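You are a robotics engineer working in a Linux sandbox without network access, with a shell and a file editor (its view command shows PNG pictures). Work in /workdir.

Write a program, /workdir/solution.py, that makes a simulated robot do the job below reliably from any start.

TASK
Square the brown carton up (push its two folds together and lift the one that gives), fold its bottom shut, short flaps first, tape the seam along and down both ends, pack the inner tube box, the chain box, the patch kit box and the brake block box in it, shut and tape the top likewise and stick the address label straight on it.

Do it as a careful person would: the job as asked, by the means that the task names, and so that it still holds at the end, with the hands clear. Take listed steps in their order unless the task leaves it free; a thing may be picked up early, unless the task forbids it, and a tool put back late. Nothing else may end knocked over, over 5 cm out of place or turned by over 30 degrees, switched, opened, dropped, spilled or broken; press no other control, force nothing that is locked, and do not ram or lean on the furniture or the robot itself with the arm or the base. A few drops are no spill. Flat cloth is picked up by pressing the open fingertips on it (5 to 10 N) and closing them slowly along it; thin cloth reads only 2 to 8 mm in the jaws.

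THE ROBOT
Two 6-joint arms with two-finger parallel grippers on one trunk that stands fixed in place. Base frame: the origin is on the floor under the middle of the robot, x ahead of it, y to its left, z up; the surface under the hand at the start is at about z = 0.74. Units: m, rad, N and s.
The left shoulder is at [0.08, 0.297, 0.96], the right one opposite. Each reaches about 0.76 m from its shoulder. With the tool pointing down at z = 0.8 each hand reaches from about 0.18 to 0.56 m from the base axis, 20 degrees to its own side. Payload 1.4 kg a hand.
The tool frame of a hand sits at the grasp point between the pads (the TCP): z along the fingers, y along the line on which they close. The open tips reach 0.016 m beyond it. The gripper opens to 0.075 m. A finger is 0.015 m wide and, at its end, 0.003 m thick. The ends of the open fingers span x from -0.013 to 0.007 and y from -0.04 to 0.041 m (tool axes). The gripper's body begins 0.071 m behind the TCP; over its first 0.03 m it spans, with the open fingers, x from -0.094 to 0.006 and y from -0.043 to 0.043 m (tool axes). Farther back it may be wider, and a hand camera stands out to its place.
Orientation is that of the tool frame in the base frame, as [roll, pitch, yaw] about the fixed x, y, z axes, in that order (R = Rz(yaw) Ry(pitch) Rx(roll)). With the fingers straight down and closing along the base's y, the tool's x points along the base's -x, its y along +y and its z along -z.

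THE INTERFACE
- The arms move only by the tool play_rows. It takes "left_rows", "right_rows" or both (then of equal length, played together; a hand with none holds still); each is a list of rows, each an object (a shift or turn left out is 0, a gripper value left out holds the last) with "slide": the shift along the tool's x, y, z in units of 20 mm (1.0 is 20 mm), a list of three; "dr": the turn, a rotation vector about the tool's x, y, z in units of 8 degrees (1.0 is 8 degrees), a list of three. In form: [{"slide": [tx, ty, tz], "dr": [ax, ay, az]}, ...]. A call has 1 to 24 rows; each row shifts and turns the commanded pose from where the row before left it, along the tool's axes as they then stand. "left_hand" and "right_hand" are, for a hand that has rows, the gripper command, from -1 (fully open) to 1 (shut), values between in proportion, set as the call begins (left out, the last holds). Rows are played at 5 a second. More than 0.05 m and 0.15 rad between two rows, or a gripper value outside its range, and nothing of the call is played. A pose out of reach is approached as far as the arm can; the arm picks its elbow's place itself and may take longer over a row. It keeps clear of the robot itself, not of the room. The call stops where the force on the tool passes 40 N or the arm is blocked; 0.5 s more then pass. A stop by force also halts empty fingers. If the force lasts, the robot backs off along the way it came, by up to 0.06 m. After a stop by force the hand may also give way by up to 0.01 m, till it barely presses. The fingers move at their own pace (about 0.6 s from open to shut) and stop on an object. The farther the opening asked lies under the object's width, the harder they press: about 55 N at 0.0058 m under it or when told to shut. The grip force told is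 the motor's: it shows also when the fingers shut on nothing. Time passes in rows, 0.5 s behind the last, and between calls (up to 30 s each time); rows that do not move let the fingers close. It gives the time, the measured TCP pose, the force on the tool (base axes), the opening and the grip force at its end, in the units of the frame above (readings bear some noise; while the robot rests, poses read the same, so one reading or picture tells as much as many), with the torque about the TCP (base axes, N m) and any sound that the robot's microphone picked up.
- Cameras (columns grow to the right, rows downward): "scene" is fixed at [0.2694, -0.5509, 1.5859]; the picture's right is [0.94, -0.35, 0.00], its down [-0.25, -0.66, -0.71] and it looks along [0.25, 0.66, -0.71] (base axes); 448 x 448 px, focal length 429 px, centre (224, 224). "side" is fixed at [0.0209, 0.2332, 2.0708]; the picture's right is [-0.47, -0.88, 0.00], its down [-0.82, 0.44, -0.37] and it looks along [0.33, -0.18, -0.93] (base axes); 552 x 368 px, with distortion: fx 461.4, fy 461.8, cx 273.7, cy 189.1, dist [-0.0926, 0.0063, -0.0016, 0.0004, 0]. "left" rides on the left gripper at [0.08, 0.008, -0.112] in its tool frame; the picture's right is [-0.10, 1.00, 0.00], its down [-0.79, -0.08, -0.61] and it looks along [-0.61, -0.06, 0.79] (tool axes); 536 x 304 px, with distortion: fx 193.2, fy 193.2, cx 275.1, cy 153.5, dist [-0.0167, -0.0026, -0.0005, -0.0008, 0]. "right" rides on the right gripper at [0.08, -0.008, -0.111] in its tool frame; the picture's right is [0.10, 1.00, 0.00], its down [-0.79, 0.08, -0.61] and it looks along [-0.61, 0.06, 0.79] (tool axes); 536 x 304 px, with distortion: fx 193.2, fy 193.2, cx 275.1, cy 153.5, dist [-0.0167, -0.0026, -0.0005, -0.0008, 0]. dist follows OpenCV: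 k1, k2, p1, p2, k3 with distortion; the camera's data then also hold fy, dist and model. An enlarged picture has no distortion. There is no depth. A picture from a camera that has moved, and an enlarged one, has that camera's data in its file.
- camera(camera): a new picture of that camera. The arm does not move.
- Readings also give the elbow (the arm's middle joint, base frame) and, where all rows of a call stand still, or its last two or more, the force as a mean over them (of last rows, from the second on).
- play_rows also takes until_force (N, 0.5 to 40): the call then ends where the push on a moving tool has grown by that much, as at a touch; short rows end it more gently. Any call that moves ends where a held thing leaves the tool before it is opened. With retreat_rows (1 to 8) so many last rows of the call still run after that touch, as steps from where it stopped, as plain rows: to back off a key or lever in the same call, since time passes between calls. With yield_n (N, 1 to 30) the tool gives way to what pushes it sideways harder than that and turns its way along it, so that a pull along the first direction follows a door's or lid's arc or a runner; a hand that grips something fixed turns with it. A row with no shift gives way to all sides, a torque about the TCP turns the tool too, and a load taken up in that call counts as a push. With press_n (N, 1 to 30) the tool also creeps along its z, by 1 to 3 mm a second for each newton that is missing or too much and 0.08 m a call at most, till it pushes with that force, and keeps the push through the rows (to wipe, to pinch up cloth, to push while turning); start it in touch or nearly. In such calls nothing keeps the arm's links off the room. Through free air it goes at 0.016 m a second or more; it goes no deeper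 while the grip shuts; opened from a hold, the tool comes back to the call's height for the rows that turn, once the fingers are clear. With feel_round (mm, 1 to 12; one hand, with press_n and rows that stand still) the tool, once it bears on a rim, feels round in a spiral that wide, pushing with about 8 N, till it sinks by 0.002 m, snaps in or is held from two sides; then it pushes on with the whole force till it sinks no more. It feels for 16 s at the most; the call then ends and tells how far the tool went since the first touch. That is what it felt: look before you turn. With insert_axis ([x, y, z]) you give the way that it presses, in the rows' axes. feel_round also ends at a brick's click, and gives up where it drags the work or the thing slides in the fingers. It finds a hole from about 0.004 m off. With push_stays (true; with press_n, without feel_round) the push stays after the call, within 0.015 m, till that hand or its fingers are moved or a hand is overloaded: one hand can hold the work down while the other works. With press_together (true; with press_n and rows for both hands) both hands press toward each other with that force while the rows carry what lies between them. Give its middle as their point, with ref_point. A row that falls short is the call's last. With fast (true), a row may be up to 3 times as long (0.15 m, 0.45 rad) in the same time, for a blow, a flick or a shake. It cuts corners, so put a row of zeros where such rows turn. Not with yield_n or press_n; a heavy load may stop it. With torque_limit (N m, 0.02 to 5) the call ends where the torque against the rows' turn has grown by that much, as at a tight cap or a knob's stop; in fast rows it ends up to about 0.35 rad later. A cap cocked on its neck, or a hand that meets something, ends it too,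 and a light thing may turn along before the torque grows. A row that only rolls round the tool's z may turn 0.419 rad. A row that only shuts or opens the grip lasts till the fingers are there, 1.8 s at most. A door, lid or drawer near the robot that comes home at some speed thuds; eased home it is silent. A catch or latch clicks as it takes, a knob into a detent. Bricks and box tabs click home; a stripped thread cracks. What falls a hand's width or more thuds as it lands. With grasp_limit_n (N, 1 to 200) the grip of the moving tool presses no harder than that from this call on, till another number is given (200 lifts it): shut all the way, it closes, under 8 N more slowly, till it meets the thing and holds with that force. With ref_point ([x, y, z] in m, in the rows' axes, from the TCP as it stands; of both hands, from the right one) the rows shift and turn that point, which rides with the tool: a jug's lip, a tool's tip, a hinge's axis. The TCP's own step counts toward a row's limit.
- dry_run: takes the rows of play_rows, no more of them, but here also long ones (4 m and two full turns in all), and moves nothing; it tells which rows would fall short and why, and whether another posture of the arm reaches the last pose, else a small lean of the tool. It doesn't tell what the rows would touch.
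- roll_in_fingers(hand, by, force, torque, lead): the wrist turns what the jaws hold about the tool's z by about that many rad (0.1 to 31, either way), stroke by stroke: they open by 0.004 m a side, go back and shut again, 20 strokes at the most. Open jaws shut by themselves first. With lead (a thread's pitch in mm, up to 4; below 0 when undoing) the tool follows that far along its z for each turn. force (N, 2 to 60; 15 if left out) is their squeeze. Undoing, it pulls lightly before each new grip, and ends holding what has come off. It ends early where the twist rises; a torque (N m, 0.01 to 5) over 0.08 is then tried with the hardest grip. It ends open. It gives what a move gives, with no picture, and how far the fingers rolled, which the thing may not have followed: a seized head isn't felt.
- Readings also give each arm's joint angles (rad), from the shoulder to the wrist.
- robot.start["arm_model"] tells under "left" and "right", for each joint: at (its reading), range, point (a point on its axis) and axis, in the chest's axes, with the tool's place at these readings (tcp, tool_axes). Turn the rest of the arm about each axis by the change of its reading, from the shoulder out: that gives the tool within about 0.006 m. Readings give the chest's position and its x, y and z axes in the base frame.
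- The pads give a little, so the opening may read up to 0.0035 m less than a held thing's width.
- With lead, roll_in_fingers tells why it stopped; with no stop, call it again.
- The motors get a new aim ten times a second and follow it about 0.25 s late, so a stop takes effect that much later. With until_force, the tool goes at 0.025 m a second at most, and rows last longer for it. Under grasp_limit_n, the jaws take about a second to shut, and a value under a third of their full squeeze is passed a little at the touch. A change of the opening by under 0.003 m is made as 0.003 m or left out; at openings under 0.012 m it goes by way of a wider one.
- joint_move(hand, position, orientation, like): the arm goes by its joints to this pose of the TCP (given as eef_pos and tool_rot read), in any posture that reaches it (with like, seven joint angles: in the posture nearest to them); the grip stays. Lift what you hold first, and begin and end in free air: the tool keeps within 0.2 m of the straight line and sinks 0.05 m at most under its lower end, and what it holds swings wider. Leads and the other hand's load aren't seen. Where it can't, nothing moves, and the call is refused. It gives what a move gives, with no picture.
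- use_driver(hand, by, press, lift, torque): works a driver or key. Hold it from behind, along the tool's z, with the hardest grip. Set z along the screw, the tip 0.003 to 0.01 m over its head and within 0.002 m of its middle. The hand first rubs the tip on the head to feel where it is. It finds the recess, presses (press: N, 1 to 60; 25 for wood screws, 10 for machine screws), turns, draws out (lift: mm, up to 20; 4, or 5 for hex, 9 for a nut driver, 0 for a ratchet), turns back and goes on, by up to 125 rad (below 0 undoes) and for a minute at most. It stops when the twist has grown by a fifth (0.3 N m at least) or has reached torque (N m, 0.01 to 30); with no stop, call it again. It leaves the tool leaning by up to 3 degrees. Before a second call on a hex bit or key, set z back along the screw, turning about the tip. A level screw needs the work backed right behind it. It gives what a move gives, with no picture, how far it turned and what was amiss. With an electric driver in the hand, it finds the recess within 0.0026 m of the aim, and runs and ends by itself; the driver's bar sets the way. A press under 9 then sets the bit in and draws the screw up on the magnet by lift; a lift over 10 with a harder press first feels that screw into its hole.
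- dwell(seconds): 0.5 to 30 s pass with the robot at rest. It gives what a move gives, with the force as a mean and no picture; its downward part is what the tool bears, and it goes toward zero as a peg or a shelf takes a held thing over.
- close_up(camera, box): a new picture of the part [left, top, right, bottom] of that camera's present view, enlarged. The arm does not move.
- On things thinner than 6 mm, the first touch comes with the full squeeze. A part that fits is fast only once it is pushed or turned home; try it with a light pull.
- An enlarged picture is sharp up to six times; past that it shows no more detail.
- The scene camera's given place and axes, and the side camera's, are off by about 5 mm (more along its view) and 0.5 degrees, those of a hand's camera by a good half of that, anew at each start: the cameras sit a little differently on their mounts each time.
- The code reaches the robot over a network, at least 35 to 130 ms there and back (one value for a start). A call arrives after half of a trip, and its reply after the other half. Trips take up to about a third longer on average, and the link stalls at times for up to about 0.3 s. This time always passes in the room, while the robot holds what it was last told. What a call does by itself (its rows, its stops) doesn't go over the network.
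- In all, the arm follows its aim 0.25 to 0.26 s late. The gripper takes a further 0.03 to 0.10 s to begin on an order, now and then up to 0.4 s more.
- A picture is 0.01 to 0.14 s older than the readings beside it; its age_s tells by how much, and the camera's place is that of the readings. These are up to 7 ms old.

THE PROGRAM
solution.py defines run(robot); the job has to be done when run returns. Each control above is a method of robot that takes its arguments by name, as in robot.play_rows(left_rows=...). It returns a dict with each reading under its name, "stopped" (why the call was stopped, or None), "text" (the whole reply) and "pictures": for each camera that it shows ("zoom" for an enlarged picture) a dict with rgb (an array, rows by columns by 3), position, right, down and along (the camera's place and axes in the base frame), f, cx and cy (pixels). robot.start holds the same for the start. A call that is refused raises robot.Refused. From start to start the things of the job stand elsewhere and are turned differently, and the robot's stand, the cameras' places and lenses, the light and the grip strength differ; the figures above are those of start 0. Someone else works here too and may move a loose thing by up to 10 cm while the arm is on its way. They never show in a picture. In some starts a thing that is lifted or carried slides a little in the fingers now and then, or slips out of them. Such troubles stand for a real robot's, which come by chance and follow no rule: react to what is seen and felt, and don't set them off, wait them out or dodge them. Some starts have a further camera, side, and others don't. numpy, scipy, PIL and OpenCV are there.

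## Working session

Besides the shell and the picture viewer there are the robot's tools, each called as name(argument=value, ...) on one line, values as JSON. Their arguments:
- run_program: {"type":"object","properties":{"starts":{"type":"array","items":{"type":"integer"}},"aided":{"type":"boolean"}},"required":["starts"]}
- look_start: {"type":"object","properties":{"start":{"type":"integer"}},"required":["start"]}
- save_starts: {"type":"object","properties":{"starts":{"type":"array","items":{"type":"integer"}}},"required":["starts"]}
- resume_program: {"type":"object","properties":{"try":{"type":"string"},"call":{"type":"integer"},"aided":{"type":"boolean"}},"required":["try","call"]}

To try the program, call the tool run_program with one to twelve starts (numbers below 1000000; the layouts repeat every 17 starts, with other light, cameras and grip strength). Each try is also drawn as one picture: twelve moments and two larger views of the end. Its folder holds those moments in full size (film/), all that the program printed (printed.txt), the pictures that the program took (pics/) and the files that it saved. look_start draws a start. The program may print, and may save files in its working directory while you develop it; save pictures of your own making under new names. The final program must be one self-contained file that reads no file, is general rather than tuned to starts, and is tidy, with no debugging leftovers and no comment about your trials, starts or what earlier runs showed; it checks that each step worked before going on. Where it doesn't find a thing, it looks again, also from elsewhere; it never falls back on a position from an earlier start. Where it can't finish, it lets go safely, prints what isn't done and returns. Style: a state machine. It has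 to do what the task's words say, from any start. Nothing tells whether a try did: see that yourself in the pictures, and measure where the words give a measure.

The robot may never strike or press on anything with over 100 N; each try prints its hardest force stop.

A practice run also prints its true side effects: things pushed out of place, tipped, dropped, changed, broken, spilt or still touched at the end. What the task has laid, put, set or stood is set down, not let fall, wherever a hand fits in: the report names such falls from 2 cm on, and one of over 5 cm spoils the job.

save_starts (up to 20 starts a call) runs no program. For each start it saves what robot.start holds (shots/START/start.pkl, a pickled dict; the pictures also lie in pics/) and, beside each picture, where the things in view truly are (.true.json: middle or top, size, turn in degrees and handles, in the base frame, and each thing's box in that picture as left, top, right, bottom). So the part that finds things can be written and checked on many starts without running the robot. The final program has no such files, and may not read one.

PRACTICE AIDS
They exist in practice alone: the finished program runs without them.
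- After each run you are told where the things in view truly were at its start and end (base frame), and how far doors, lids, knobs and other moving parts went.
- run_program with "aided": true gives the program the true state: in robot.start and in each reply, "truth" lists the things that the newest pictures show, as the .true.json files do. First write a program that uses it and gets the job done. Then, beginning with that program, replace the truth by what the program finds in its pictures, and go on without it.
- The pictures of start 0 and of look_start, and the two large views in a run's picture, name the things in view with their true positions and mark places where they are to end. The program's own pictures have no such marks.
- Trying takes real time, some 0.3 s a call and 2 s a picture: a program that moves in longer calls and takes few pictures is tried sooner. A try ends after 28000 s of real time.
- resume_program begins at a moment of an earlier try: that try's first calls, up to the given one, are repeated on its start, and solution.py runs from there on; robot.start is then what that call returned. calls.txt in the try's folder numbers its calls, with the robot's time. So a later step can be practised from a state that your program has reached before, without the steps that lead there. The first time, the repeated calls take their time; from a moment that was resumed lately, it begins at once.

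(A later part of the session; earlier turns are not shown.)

View /workdir/view/scene_0.png

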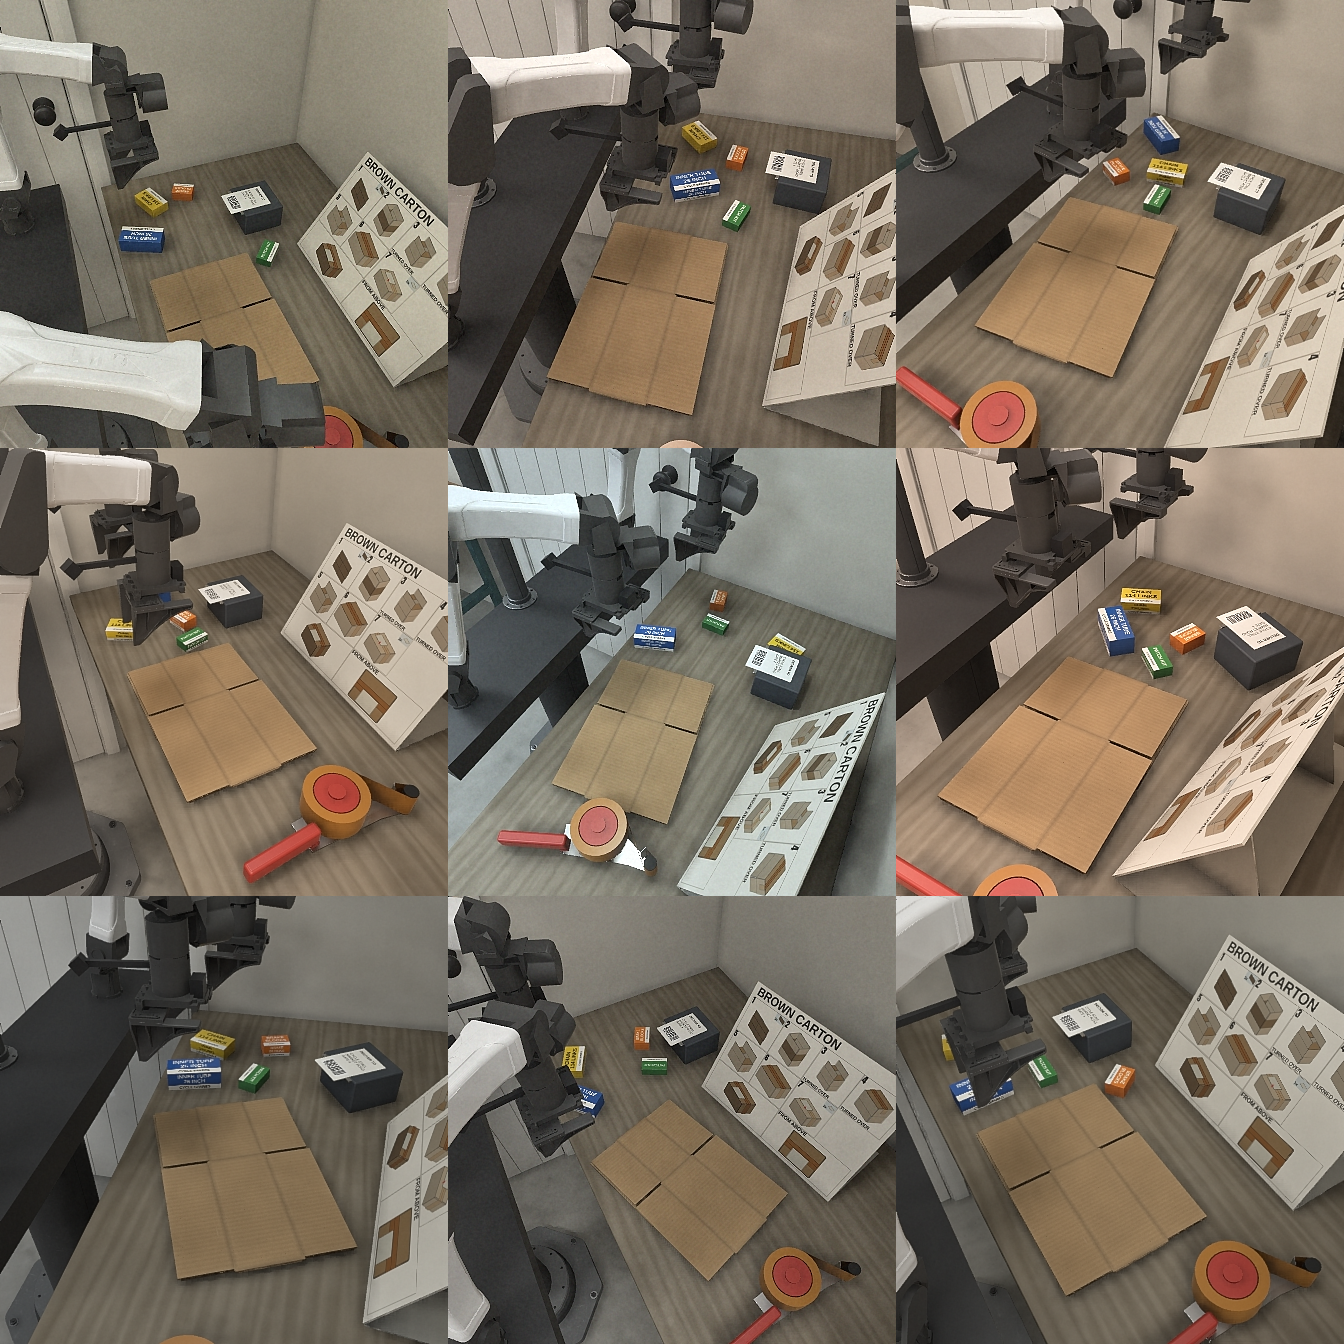

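View /workdir/view/side_0.png

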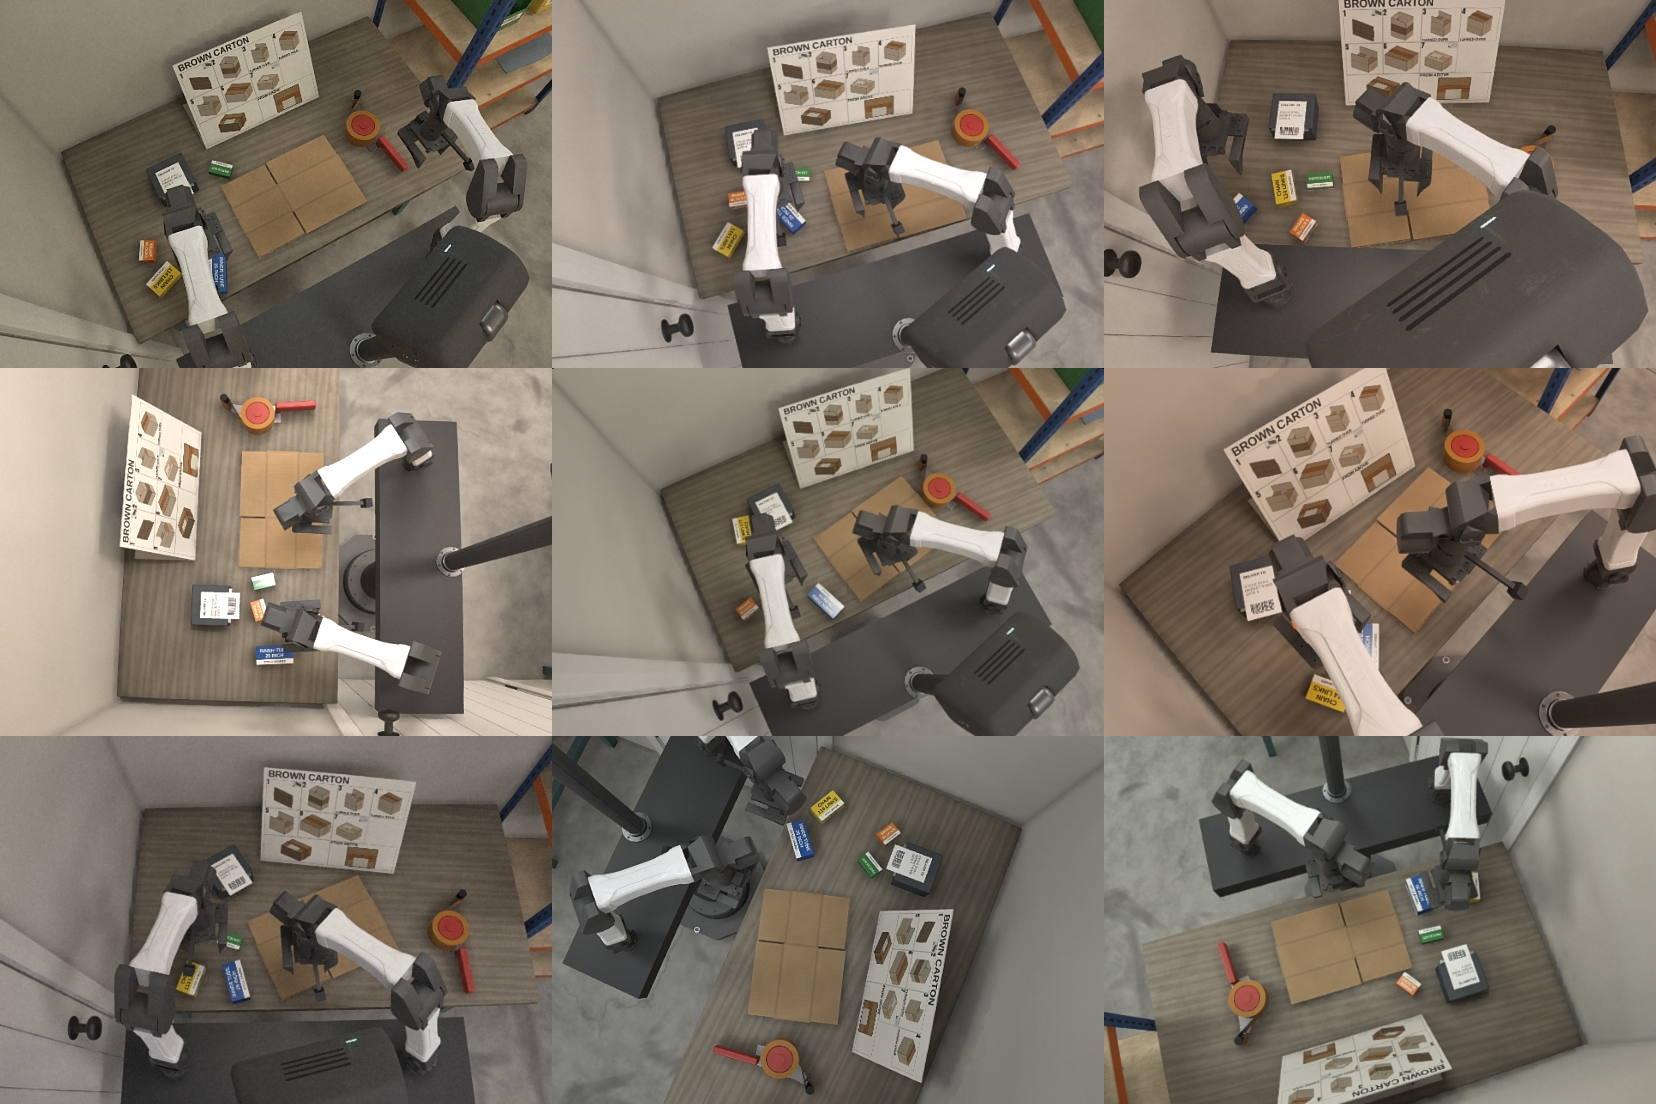

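```bash
cd /workdir; cat > solution.py <<'E'
import numpy as np, json
def run(robot):
    print([a for a in dir(robot) if not a.startswith('_')])
    print(json.dumps(robot.start.get('truth')))
    r=robot.close_up(camera='scene', box=[270,60,448,300])
    print(r['text']); print({k:(v.shape if hasattr(v,'shape') else v) for k,v in r['pictures']['zoom'].items()})
    print(json.dumps(r.get('truth')))
    r=robot.close_up(camera='scene', box=[230,290,440,448])
    r=robot.close_up(camera='side', box=[110,20,215,200])
    r=robot.close_up(camera='side', box=[210,5,325,85])
    print(json.dumps(r.get('truth')))
    r=robot.close_up(camera='scene', box=[185,110,275,190])
    r=robot.close_up(camera='scene', box=[110,180,330,370])
    r=robot.camera(camera='side')
    print(json.dumps(r.get('truth')))
    r=robot.play_rows(left_rows=[{}])
    print(r['text'], r['pictures'].keys())
E
```

```text
(no output)
```

run_program(starts=[3], aided=true)

```text
start 3: the program ran to its end; ended at 1 s after 8 calls; force stops 0; side effects: none; picture: runs/002_start3/film.png
truly, at the start (base frame, m): brown carton middle [0.45, -0.09, 0.742], turned -90.0 degrees; inner tube box middle [0.461, 0.283, 0.761], turned -176.0 degrees; brown carton inside top [0.405, -0.09, 0.823], turned -90.0 degrees; chain box middle [0.363, 0.169, 0.755], turned -29.0 degrees; patch kit box middle [0.5, 0.062, 0.752], turned 15.0 degrees; brake block box middle [0.51, 0.15, 0.755], turned -72.0 degrees; address label middle [0.625, 0.14, 0.815], turned -90.0 degrees; brown carton left bottom flap middle [0.363, -0.06, 0.748], turned to 0.0 degrees (shut 90.0, open 0.0); brown carton front bottom flap middle [0.359, -0.09, 0.742], turned to 0.0 degrees (shut 90.0, open 0.0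); brown carton left wall middle [0.45, -0.06, 0.748], turned to 2.0 degrees (shut 90.0, open 0.0); brown carton back bottom flap middle [0.359, -0.25, 0.751], turned to 0.0 degrees (shut 90.0, open 0.0); brown carton right bottom flap middle [0.363, -0.28, 0.745], turned to -0.0 degrees (shut 90.0, open 0.0); brown carton back wall middle [0.45, -0.25, 0.751], turned to 178.0 degrees (shut 90.0, open 0.0); brown carton right wall middle [0.45, -0.28, 0.745], turned to 2.0 degrees (shut 90.0, open 0.0); brown carton left top flap middle [0.537, -0.06, 0.748], turned to 0.0 degrees (shut 90.0, open 0.0); brown carton front top flap middle [0.541, -0.09, 0.742], turned to 0.0 degrees (shut 90.0, open 0.0)
truly, at the end (base frame, m): brown carton middle [0.45, -0.09, 0.742], turned -90.0 degrees; inner tube box middle [0.461, 0.283, 0.761], turned -176.0 degrees; brown carton inside top [0.405, -0.09, 0.823], turned -90.0 degrees; chain box middle [0.363, 0.169, 0.755], turned -29.0 degrees; patch kit box middle [0.5, 0.062, 0.752], turned 15.0 degrees; brake block box middle [0.51, 0.15, 0.755], turned -72.0 degrees; address label middle [0.625, 0.14, 0.815], turned -90.0 degrees; brown carton left bottom flap middle [0.363, -0.06, 0.748], turned to 0.0 degrees (shut 90.0, open 0.0); brown carton front bottom flap middle [0.359, -0.09, 0.742], turned to 0.0 degrees (shut 90.0, open 0.0); brown carton left wall middle [0.45, -0.06, 0.748], turned to 2.0 degrees (shut 90.0, open 0.0); brown carton back bottom flap middle [0.359, -0.25, 0.751], turned to 0.0 degrees (shut 90.0, open 0.0); brown carton right bottom flap middle [0.363, -0.28, 0.745], turned to -0.0 degrees (shut 90.0, open 0.0); brown carton back wall middle [0.45, -0.25, 0.751], turned to 178.0 degrees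 (shut 90.0, open 0.0); brown carton right wall middle [0.45, -0.28, 0.745], turned to 2.0 degrees (shut 90.0, open 0.0); brown carton left top flap middle [0.537, -0.06, 0.748], turned to 0.0 degrees (shut 90.0, open 0.0); brown carton front top flap middle [0.541, -0.09, 0.742], turned to 0.0 degrees (shut 90.0, open 0.0)
truly, parts that move: brown carton left bottom flap turns from 90 (shut) to 0 (open) degrees: 0 at the start, 0 to 0 on the way, 0 at the end; brown carton front bottom flap turns from 90 (shut) to 0 (open) degrees: 0 at the start, 0 to 0 on the way, 0 at the end; brown carton left wall turns from 90 (shut) to 0 (open) degrees: 2 at the start, 2 to 2 on the way, 2 at the end; brown carton back bottom flap turns from 90 (shut) to 0 (open) degrees: 0 at the start, 0 to 0 on the way, 0 at the end; brown carton right bottom flap turns from 90 (shut) to 0 (open) degrees: -0 at the start, -0 to -0 on the way, -0 at the end; brown carton back wall turns from 90 (shut) to 0 (open) degrees: 178 at the start, 178 to 178 on the way, 178 at the end; brown carton right wall turns from 90 (shut) to 0 (open) degrees: 2 at the start, 2 to 2 on the way, 2 at the end; brown carton left top flap turns from 90 (shut) to 0 (open) degrees: 0 at the start, 0 to 0 on the way, 0 at the end
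entre": [0.359, -0.09, 0.742], "handles": [[0.326, -0.054, 0.742]], "moves": "turns", "axis": [0.0, 1.0, 0.0], "pivot": [0.399, -0.09, 0.742], "now": 0.0, "shut_open": [90.0, 0.0]}, {"name": "brown carton left wall", "centre": [0.45, -0.06, 0.748], "moves": "turns", "axis": [-1.0, 0.0, 0.0], "pivot": [0.45, -0.14, 0.749], "now": 2.0, "shut_open": [90.0, 0.0]}, {"name": "brown carton back bottom flap", "centre": [0.359, -0.25, 0.751], "handles": [[0.326, -0.286, 0.751]], "moves": "turns", "axis": [0.0, -1.0, 0.0], "pivot": [0.399, -0.25, 0.751], "now": 0.0, "shut_open": [90.0, 0.0]}, {"name": "brown carton right bottom flap", "centre": [0.363, -0.28, 0.745], "handles": [[0.33, -0.254, 0.744]], "moves": "turns", "axis": [0.0, 1.0, -0.03], "pivot": [0.403, -0.28, 0.745], "now": -0.0, "shut_open": [90.0, 0.0]}, {"name": "brown carton back wall", "centre": [0.45, -0.25, 0.751], "moves": "turns", "axis": [-1.0, 0.0, 0.0], "pivot": [0.45, -0.36, 0.749], "now": 178.0, "shut_open": [90.0, 0.0]}, {"name": "brown carton right wall", "centre": [0.45, -0.28, 0.745], "moves": "turns", "axis": [-1.0, 0.0, 0.0], "pivot": [0.45, -0.2, 0.743], "now": 2.0, "shut_open": [90.0, 0.0]}, {"name": "brown carton left top flap", "centre": [0.537, -0.06, 0.748], "handles": [[0.57, -0.06, 0.748]], "moves": "turns", "axis": [0.0, 1.0, -0.03], "pivot": [0.497, -0.06, 0.748], "now": 0.0, "shut_open": [90.0, 0.0]}, {"name": "brown carton front top flap", "centre": [0.541, -0.09, 0.742], "handles": [[0.574, -0.09, 0.742]], "moves": "turns", "axis": [0.0, -1.0, 0.0], "pivot": [0.501, -0.09, 0.742], "now": 0.0, "shut_open": [90.0, 0.0]}]
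time_s: 1.3
left_eef_pos: [0.3495, 0.1844, 0.9557]
left_tool_rot: [-3.134, 0.005, 3.133]
left_force: [0.1, 0.1, 0.2]
left_mean force: [0.57, -0.27, 0.26]
left_wrist_torque: [0.03, -0.02, -0.01]
left_gripper_width: 0.075
left_finger_force: 0.0
left_joint angles: [0.332, 0.305, 0.0, 1.566, 1.262, 1.566, 0.325]
left_elbow: [0.154, 0.268, 1.2121]
right_eef_pos: [0.3197, -0.0981, 0.9559]
right_tool_rot: [3.131, 0.004, -3.133]
right_force: [-0.1, -1.4, -0.4]
right_mean force: [0.05, -0.05, -0.21]
right_wrist_torque: [0.01, -0.01, 0.01]
right_gripper_width: 0.075
right_finger_force: 0.0
right_joint angles: [0.585, 0.351, 0.0, 1.506, 1.276, 1.564, 0.576]
right_elbow: [0.152, -0.239, 1.208]
left joints allow a turn about the tool's z of: [2.443, -1.745]
chest position: [-0.0, 0.0001, 0.96]
chest axes: [[1.0, 0.0, 0.0], [0.0, 1.0, 0.0], [0.0, 0.0, 1.0]] dict_keys([])
```

```bash
cd /workdir; ls -R runs | head -60; cut -c1-600 runs/002_start3/printed.txt | head -40; cat runs/002_start3/calls.txt
```

```text
runs:
002_start3

runs/002_start3:
calls.txt
film
film.png
pics
printed.txt
solution.py

runs/002_start3/film:
00_0s.png
01_0s.png
02_0s.png
03_0s.png
04_0s.png
05_0s.png
06_1s.png
07_1s.png
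08_1s.png
09_1s.png
10_1s.png
11_1s.png

runs/002_start3/pics:
000_left.json
000_left.png
000_right.json
000_right.png
000_scene.json
000_scene.png
000_side.json
000_side.png
001_zoom.json
001_zoom.png
002_zoom.json
002_zoom.png
003_zoom.json
003_zoom.png
004_zoom.json
004_zoom.png
005_zoom.json
005_zoom.png
006_zoom.json
006_zoom.png
007_side.json
007_side.png
['Refused', 'start']
[{"name": "brown carton", "centre": [0.45, -0.09, 0.742], "size": [0.22, 0.101, 0.004], "yaw": -90.0, "tilt": 0, "foot_top_z": [0.74, 0.743]}, {"name": "inner tube box", "centre": [0.461, 0.283, 0.761], "size": [0.11, 0.052, 0.042], "yaw": -176.0, "tilt": 0, "foot_top_z": [0.74, 0.782]}, {"name": "brown carton inside", "top": [0.405, -0.09, 0.823], "size": [0.208, 0.148], "yaw": -90.0}, {"name": "chain box", "centre": [0.363, 0.169, 0.755], "size": [0.088, 0.054, 0.03], "yaw": -29.0, "tilt": 0, "foot_top_z": [0.74, 0.77]}, {"name": "patch kit box", "centre": [0.5, 0.062, 0.752], "size": [0.068
1.87 times; it has an f, cx and cy of its own
{'position': (3,), 'right': (3,), 'down': (3,), 'along': (3,), 'f': 811.3, 'cx': 29.9, 'cy': 306.1, 'age_s': 0.024, 'rgb': (448, 448, 3)}
[{"name": "brown carton", "centre": [0.45, -0.09, 0.742], "size": [0.22, 0.101, 0.004], "yaw": -90.0, "tilt": 0, "foot_top_z": [0.74, 0.743]}, {"name": "inner tube box", "centre": [0.461, 0.283, 0.761], "size": [0.11, 0.052, 0.042], "yaw": -176.0, "tilt": 0, "foot_top_z": [0.74, 0.782]}, {"name": "brown carton inside", "top": [0.405, -0.09, 0.823], "size": [0.208, 0.148], "yaw": -90.0}, {"name": "chain box", "centre": [0.363, 0.169, 0.755], "size": [0.088, 0.054, 0.03], "yaw": -29.0, "tilt": 0, "foot_top_z": [0.74, 0.77]}, {"name": "patch kit box", "centre": [0.5, 0.062, 0.752], "size": [0.068
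[{"name": "brown carton", "centre": [0.45, -0.09, 0.742], "size": [0.22, 0.101, 0.004], "yaw": -90.0, "tilt": 0, "foot_top_z": [0.74, 0.743]}, {"name": "inner tube box", "centre": [0.461, 0.283, 0.761], "size": [0.11, 0.052, 0.042], "yaw": -176.0, "tilt": 0, "foot_top_z": [0.74, 0.782]}, {"name": "brown carton inside", "top": [0.405, -0.09, 0.823], "size": [0.208, 0.148], "yaw": -90.0}, {"name": "chain box", "centre": [0.363, 0.169, 0.755], "size": [0.088, 0.054, 0.03], "yaw": -29.0, "tilt": 0, "foot_top_z": [0.74, 0.77]}, {"name": "patch kit box", "centre": [0.5, 0.062, 0.752], "size": [0.068
[{"name": "brown carton", "centre": [0.45, -0.09, 0.742], "size": [0.22, 0.101, 0.004], "yaw": -90.0, "tilt": 0, "foot_top_z": [0.74, 0.743]}, {"name": "inner tube box", "centre": [0.461, 0.283, 0.761], "size": [0.11, 0.052, 0.042], "yaw": -176.0, "tilt": 0, "foot_top_z": [0.74, 0.782]}, {"name": "brown carton inside", "top": [0.405, -0.09, 0.823], "size": [0.208, 0.148], "yaw": -90.0}, {"name": "chain box", "centre": [0.363, 0.169, 0.755], "size": [0.088, 0.054, 0.03], "yaw": -29.0, "tilt": 0, "foot_top_z": [0.74, 0.77]}, {"name": "patch kit box", "centre": [0.5, 0.062, 0.752], "size": [0.068
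time_s: 1.3
left_eef_pos: [0.3495, 0.1844, 0.9557]
left_tool_rot: [-3.134, 0.005, 3.133]
left_force: [0.1, 0.1, 0.2]
left_mean force: [0.57, -0.27, 0.26]
left_wrist_torque: [0.03, -0.02, -0.01]
left_gripper_width: 0.075
left_finger_force: 0.0
left_joint angles: [0.332, 0.305, 0.0, 1.566, 1.262, 1.566, 0.325]
left_elbow: [0.154, 0.268, 1.2121]
right_eef_pos: [0.3197, -0.0981, 0.9559]
right_tool_rot: [3.131, 0.004, -3.133]
right_force: [-0.1, -1.4, -0.4]
right_mean force: [0.05, -0.05, -0.21]
right_wrist_torque: [0.01, -0.01, 0.01]
right_gripper_width: 0.075
right_finger_force: 0.0
right_joint angles: [0.585, 0.351, 0.0, 1.506, 1.276, 1.564, 0.576]
right_elbow: [0.152, -0.239, 1.208]
left joints allow a turn about the tool's z of: [2.443, -1.745]
chest position: [-0.0, 0.0001, 0.96]
chest axes: [[1.0, 0.0, 0.0], [0.0, 1.0, 0.0], [0.0, 0.0, 1.0]] dict_keys([])
1 0.1 s close_up
2 0.1 s close_up
3 0.2 s close_up
4 0.3 s close_up
5 0.3 s close_up
6 0.4 s close_up
7 0.5 s camera
8 1.3 s play_rows
```

```bash
cd /workdir; mkdir -p tools; cat > tools/mont.py <<'E'
import sys
from PIL import Image, ImageDraw
# usage: mont.py out cols scale files...
out=sys.argv[1]; cols=int(sys.argv[2]); sc=float(sys.argv[3]); fs=sys.argv[4:]
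ims=[Image.open(f).convert('RGB') for f in fs]
ims=[i.resize((int(i.size[0]*sc),int(i.size[1]*sc)),Image.LANCZOS) for i in ims]
w=max(i.size[0] for i in ims);h=max(i.size[1] for i in ims)
rows=(len(ims)+cols-1)//cols
M=Image.new('RGB',(w*cols,h*rows))
d=ImageDraw.Draw(M)
for j,i in enumerate(ims):
    M.paste(i,((j%cols)*w,(j//cols)*h)); d.text(((j%cols)*w+2,(j//cols)*h+2),fs[j].split('/')[-1],fill=(255,255,0))
M.save(out)
E
python3 tools/mont.py view/a.png 3 1.2 runs/002_start3/pics/00[1-6]_zoom.png
```

```text
(no output)
```

View /workdir/view/a.png

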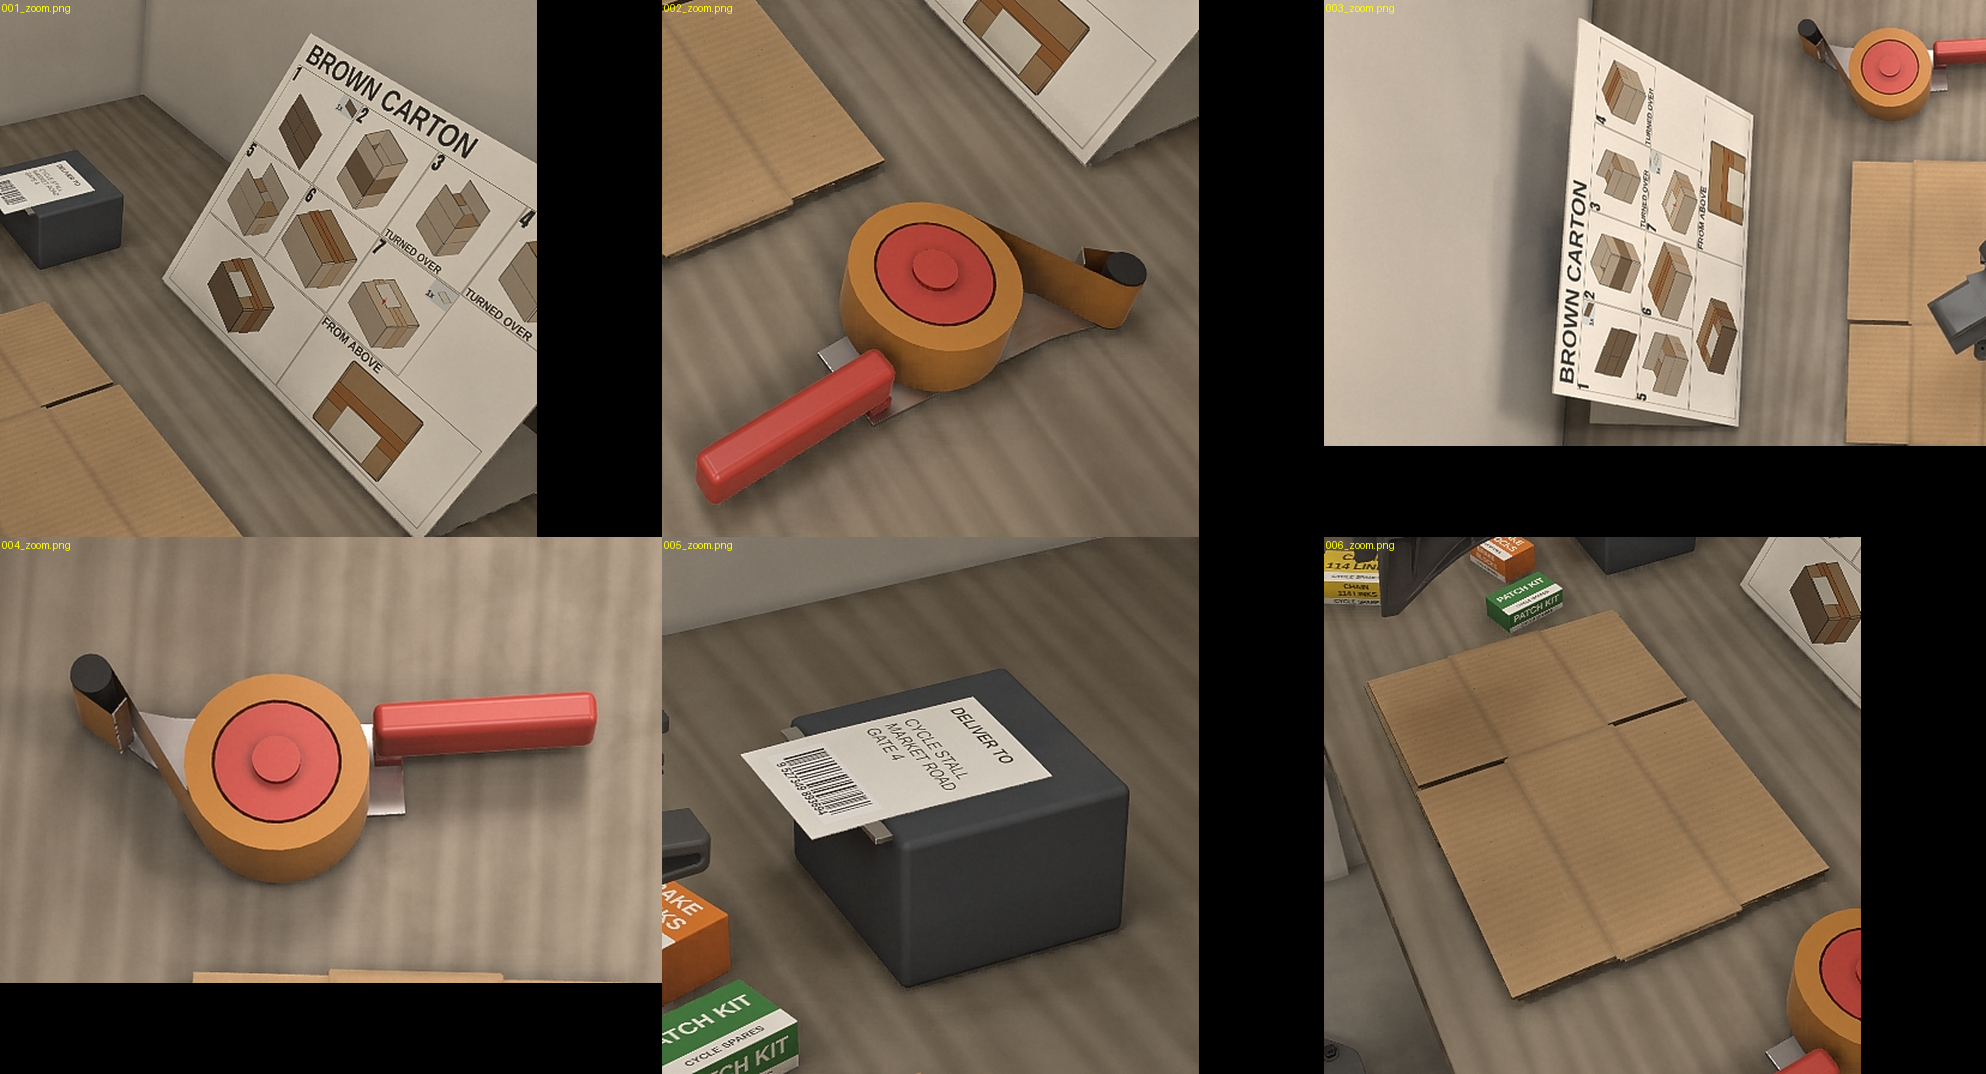

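View /workdir/runs/002_start3/film.png

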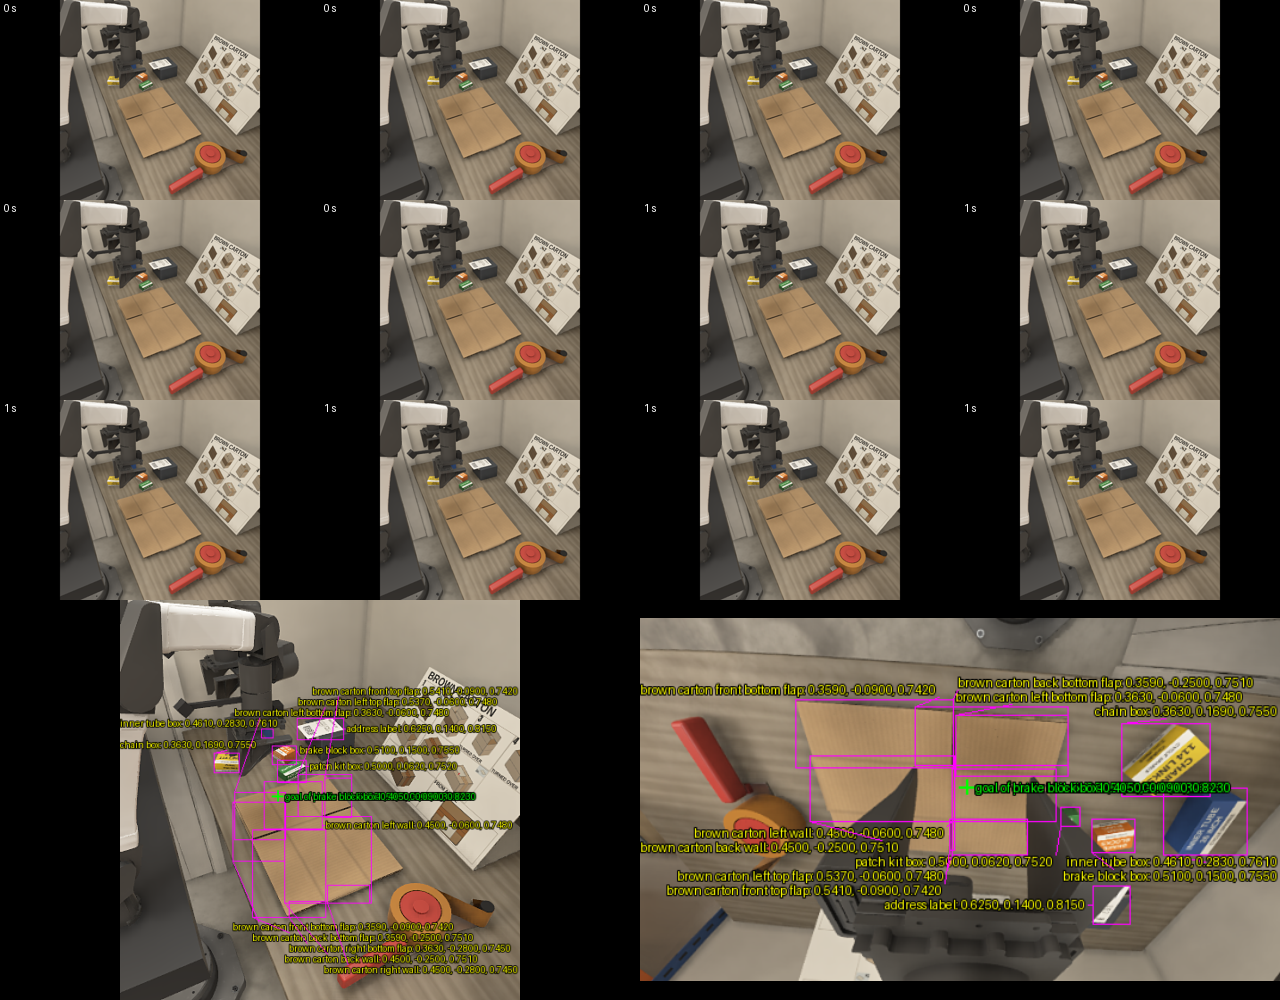

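```bash
cd /workdir; cat > solution.py <<'E'
import numpy as np, json
def proj(p,X):
    d=np.array(X)-p['position']; z=d@p['along']
    x,y=d@p['right']/z, d@p['down']/z
    if 'dist' in p:
        k=p['dist']; r2=x*x+y*y; s=1+k[0]*r2+k[1]*r2*r2; x,y=x*s,y*s
    return np.array([p['cx']+p['f']*x,p['cy']+p['f']*y])
def zoom(robot,cam,X,half):
    p=robot.start['pictures'][cam]; u=proj(p,X); H,W=p['rgb'].shape[:2]
    hw=half*W/H
    u[0]=np.clip(u[0],hw,W-hw); u[1]=np.clip(u[1],half,H-half)
    return robot.close_up(camera=cam, box=[int(u[0]-hw),int(u[1]-half),int(u[0]+hw),int(u[1]+half)])
def run(robot):
    r=robot.close_up(camera='side', box=[255,20,425,140])
    r=robot.close_up(camera='side', box=[265,90,335,140])
    r=robot.close_up(camera='side', box=[325,78,405,140])
    r=robot.close_up(camera='side', box=[430,145,490,185])
    r=robot.close_up(camera='side', box=[380,140,552,265])
    r=robot.close_up(camera='scene', box=[110,30,260,180])
    r=robot.close_up(camera='scene', box=[50,0,300,200])
    r=robot.camera(camera='right')
E
```

```text
(no output)
```

run_program(starts=[6], aided=true)

```text
start 6: the program ran to its end; ended at 1 s after 8 calls; force stops 0; side effects: none; picture: runs/003_start6/film.png
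truly, at the start (base frame, m): brown carton middle [0.401, -0.016, 0.742], turned -68.0 degrees; inner tube box middle [0.291, 0.16, 0.761], turned 15.0 degrees; brown carton inside top [0.36, -0.033, 0.823], turned -68.0 degrees; chain box middle [0.304, 0.29, 0.755], turned -19.0 degrees; patch kit box middle [0.416, 0.18, 0.752], turned -109.0 degrees; brake block box middle [0.445, 0.312, 0.755], turned 15.0 degrees; address label middle [0.603, 0.174, 0.815], turned -59.0 degrees; brown carton left bottom flap middle [0.309, -0.022, 0.748], turned to 0.0 degrees (shut 90.0, open 0.0); brown carton front bottom flap middle [0.317, -0.051, 0.742], turned to 0.0 degrees (shut 90.0, open 0.0); brown carton left wall middle [0.39, 0.012, 0.748], turned to 2.0 degrees (shut 90.0, open 0.0); brown carton back bottom flap middle [0.378, -0.199, 0.751], turned to 0.0 degrees (shut 90.0, open 0.0); brown carton left top flap middle [0.47, 0.045, 0.748], turned to 0.0 degrees (shut 90.0, open 0.0); brown carton front top flap middle [0.485, 0.019, 0.742], turned to 0.0 degrees (shut 90.0, open 0.0); brown carton back wall middle [0.462, -0.164, 0.751], turned to 178.0 degrees (shut 90.0, open 0.0); brown carton right bottom flap middle [0.393, -0.225, 0.745], turned to -0.0 degrees (shut 90.0, open 0.0); brown carton right wall middle [0.474, -0.192, 0.745], turned to 2.0 degrees (shut 90.0, open 0.0)
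truly, at the end (base frame, m): brown carton middle [0.401, -0.016, 0.742], turned -68.0 degrees; inner tube box middle [0.291, 0.16, 0.761], turned 15.0 degrees; brown carton inside top [0.36, -0.033, 0.823], turned -68.0 degrees; chain box middle [0.304, 0.29, 0.755], turned -19.0 degrees; patch kit box middle [0.416, 0.18, 0.752], turned -109.0 degrees; brake block box middle [0.445, 0.312, 0.755], turned 15.0 degrees; address label middle [0.603, 0.174, 0.815], turned -59.0 degrees; brown carton left bottom flap middle [0.309, -0.022, 0.748], turned to 0.0 degrees (shut 90.0, open 0.0); brown carton front bottom flap middle [0.317, -0.051, 0.742], turned to 0.0 degrees (shut 90.0, open 0.0); brown carton left wall middle [0.39, 0.012, 0.748], turned to 2.0 degrees (shut 90.0, open 0.0); brown carton back bottom flap middle [0.378, -0.199, 0.751], turned to 0.0 degrees (shut 90.0, open 0.0); brown carton left top flap middle [0.47, 0.045, 0.748], turned to 0.0 degrees (shut 90.0, open 0.0); brown carton front top flap middle [0.485, 0.019, 0.742], turned to 0.0 degrees (shut 90.0, open 0.0); brown carton back wall middle [0.462, -0.164, 0.751], turned to 178.0 degrees (shut 90.0, open 0.0); brown carton right bottom flap middle [0.393, -0.225, 0.745], turned to -0.0 degrees (shut 90.0, open 0.0); brown carton right wall middle [0.474, -0.192, 0.745], turned to 2.0 degrees (shut 90.0, open 0.0)
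truly, parts that move: brown carton left bottom flap turns from 90 (shut) to 0 (open) degrees: 0 at the start, 0 to 0 on the way, 0 at the end; brown carton front bottom flap turns from 90 (shut) to 0 (open) degrees: 0 at the start, 0 to 0 on the way, 0 at the end; brown carton left wall turns from 90 (shut) to 0 (open) degrees: 2 at the start, 2 to 2 on the way, 2 at the end; brown carton back bottom flap turns from 90 (shut) to 0 (open) degrees: 0 at the start, 0 to 0 on the way, 0 at the end; brown carton left top flap turns from 90 (shut) to 0 (open) degrees: 0 at the start, 0 to 0 on the way, 0 at the end; brown carton front top flap turns from 90 (shut) to 0 (open) degrees: 0 at the start, 0 to 0 on the way, 0 at the end; brown carton back wall turns from 90 (shut) to 0 (open) degrees: 178 at the start, 178 to 178 on the way, 178 at the end; brown carton right bottom flap turns from 90 (shut) to 0 (open) degrees: -0 at the start, -0 to -0 on the way, -0 at the end
```

```bash
cd /workdir; python3 tools/mont.py view/a.png 3 1.15 $(ls -d runs/*|tail -1)/pics/00[1-8]_*.png
```

```text
(no output)
```

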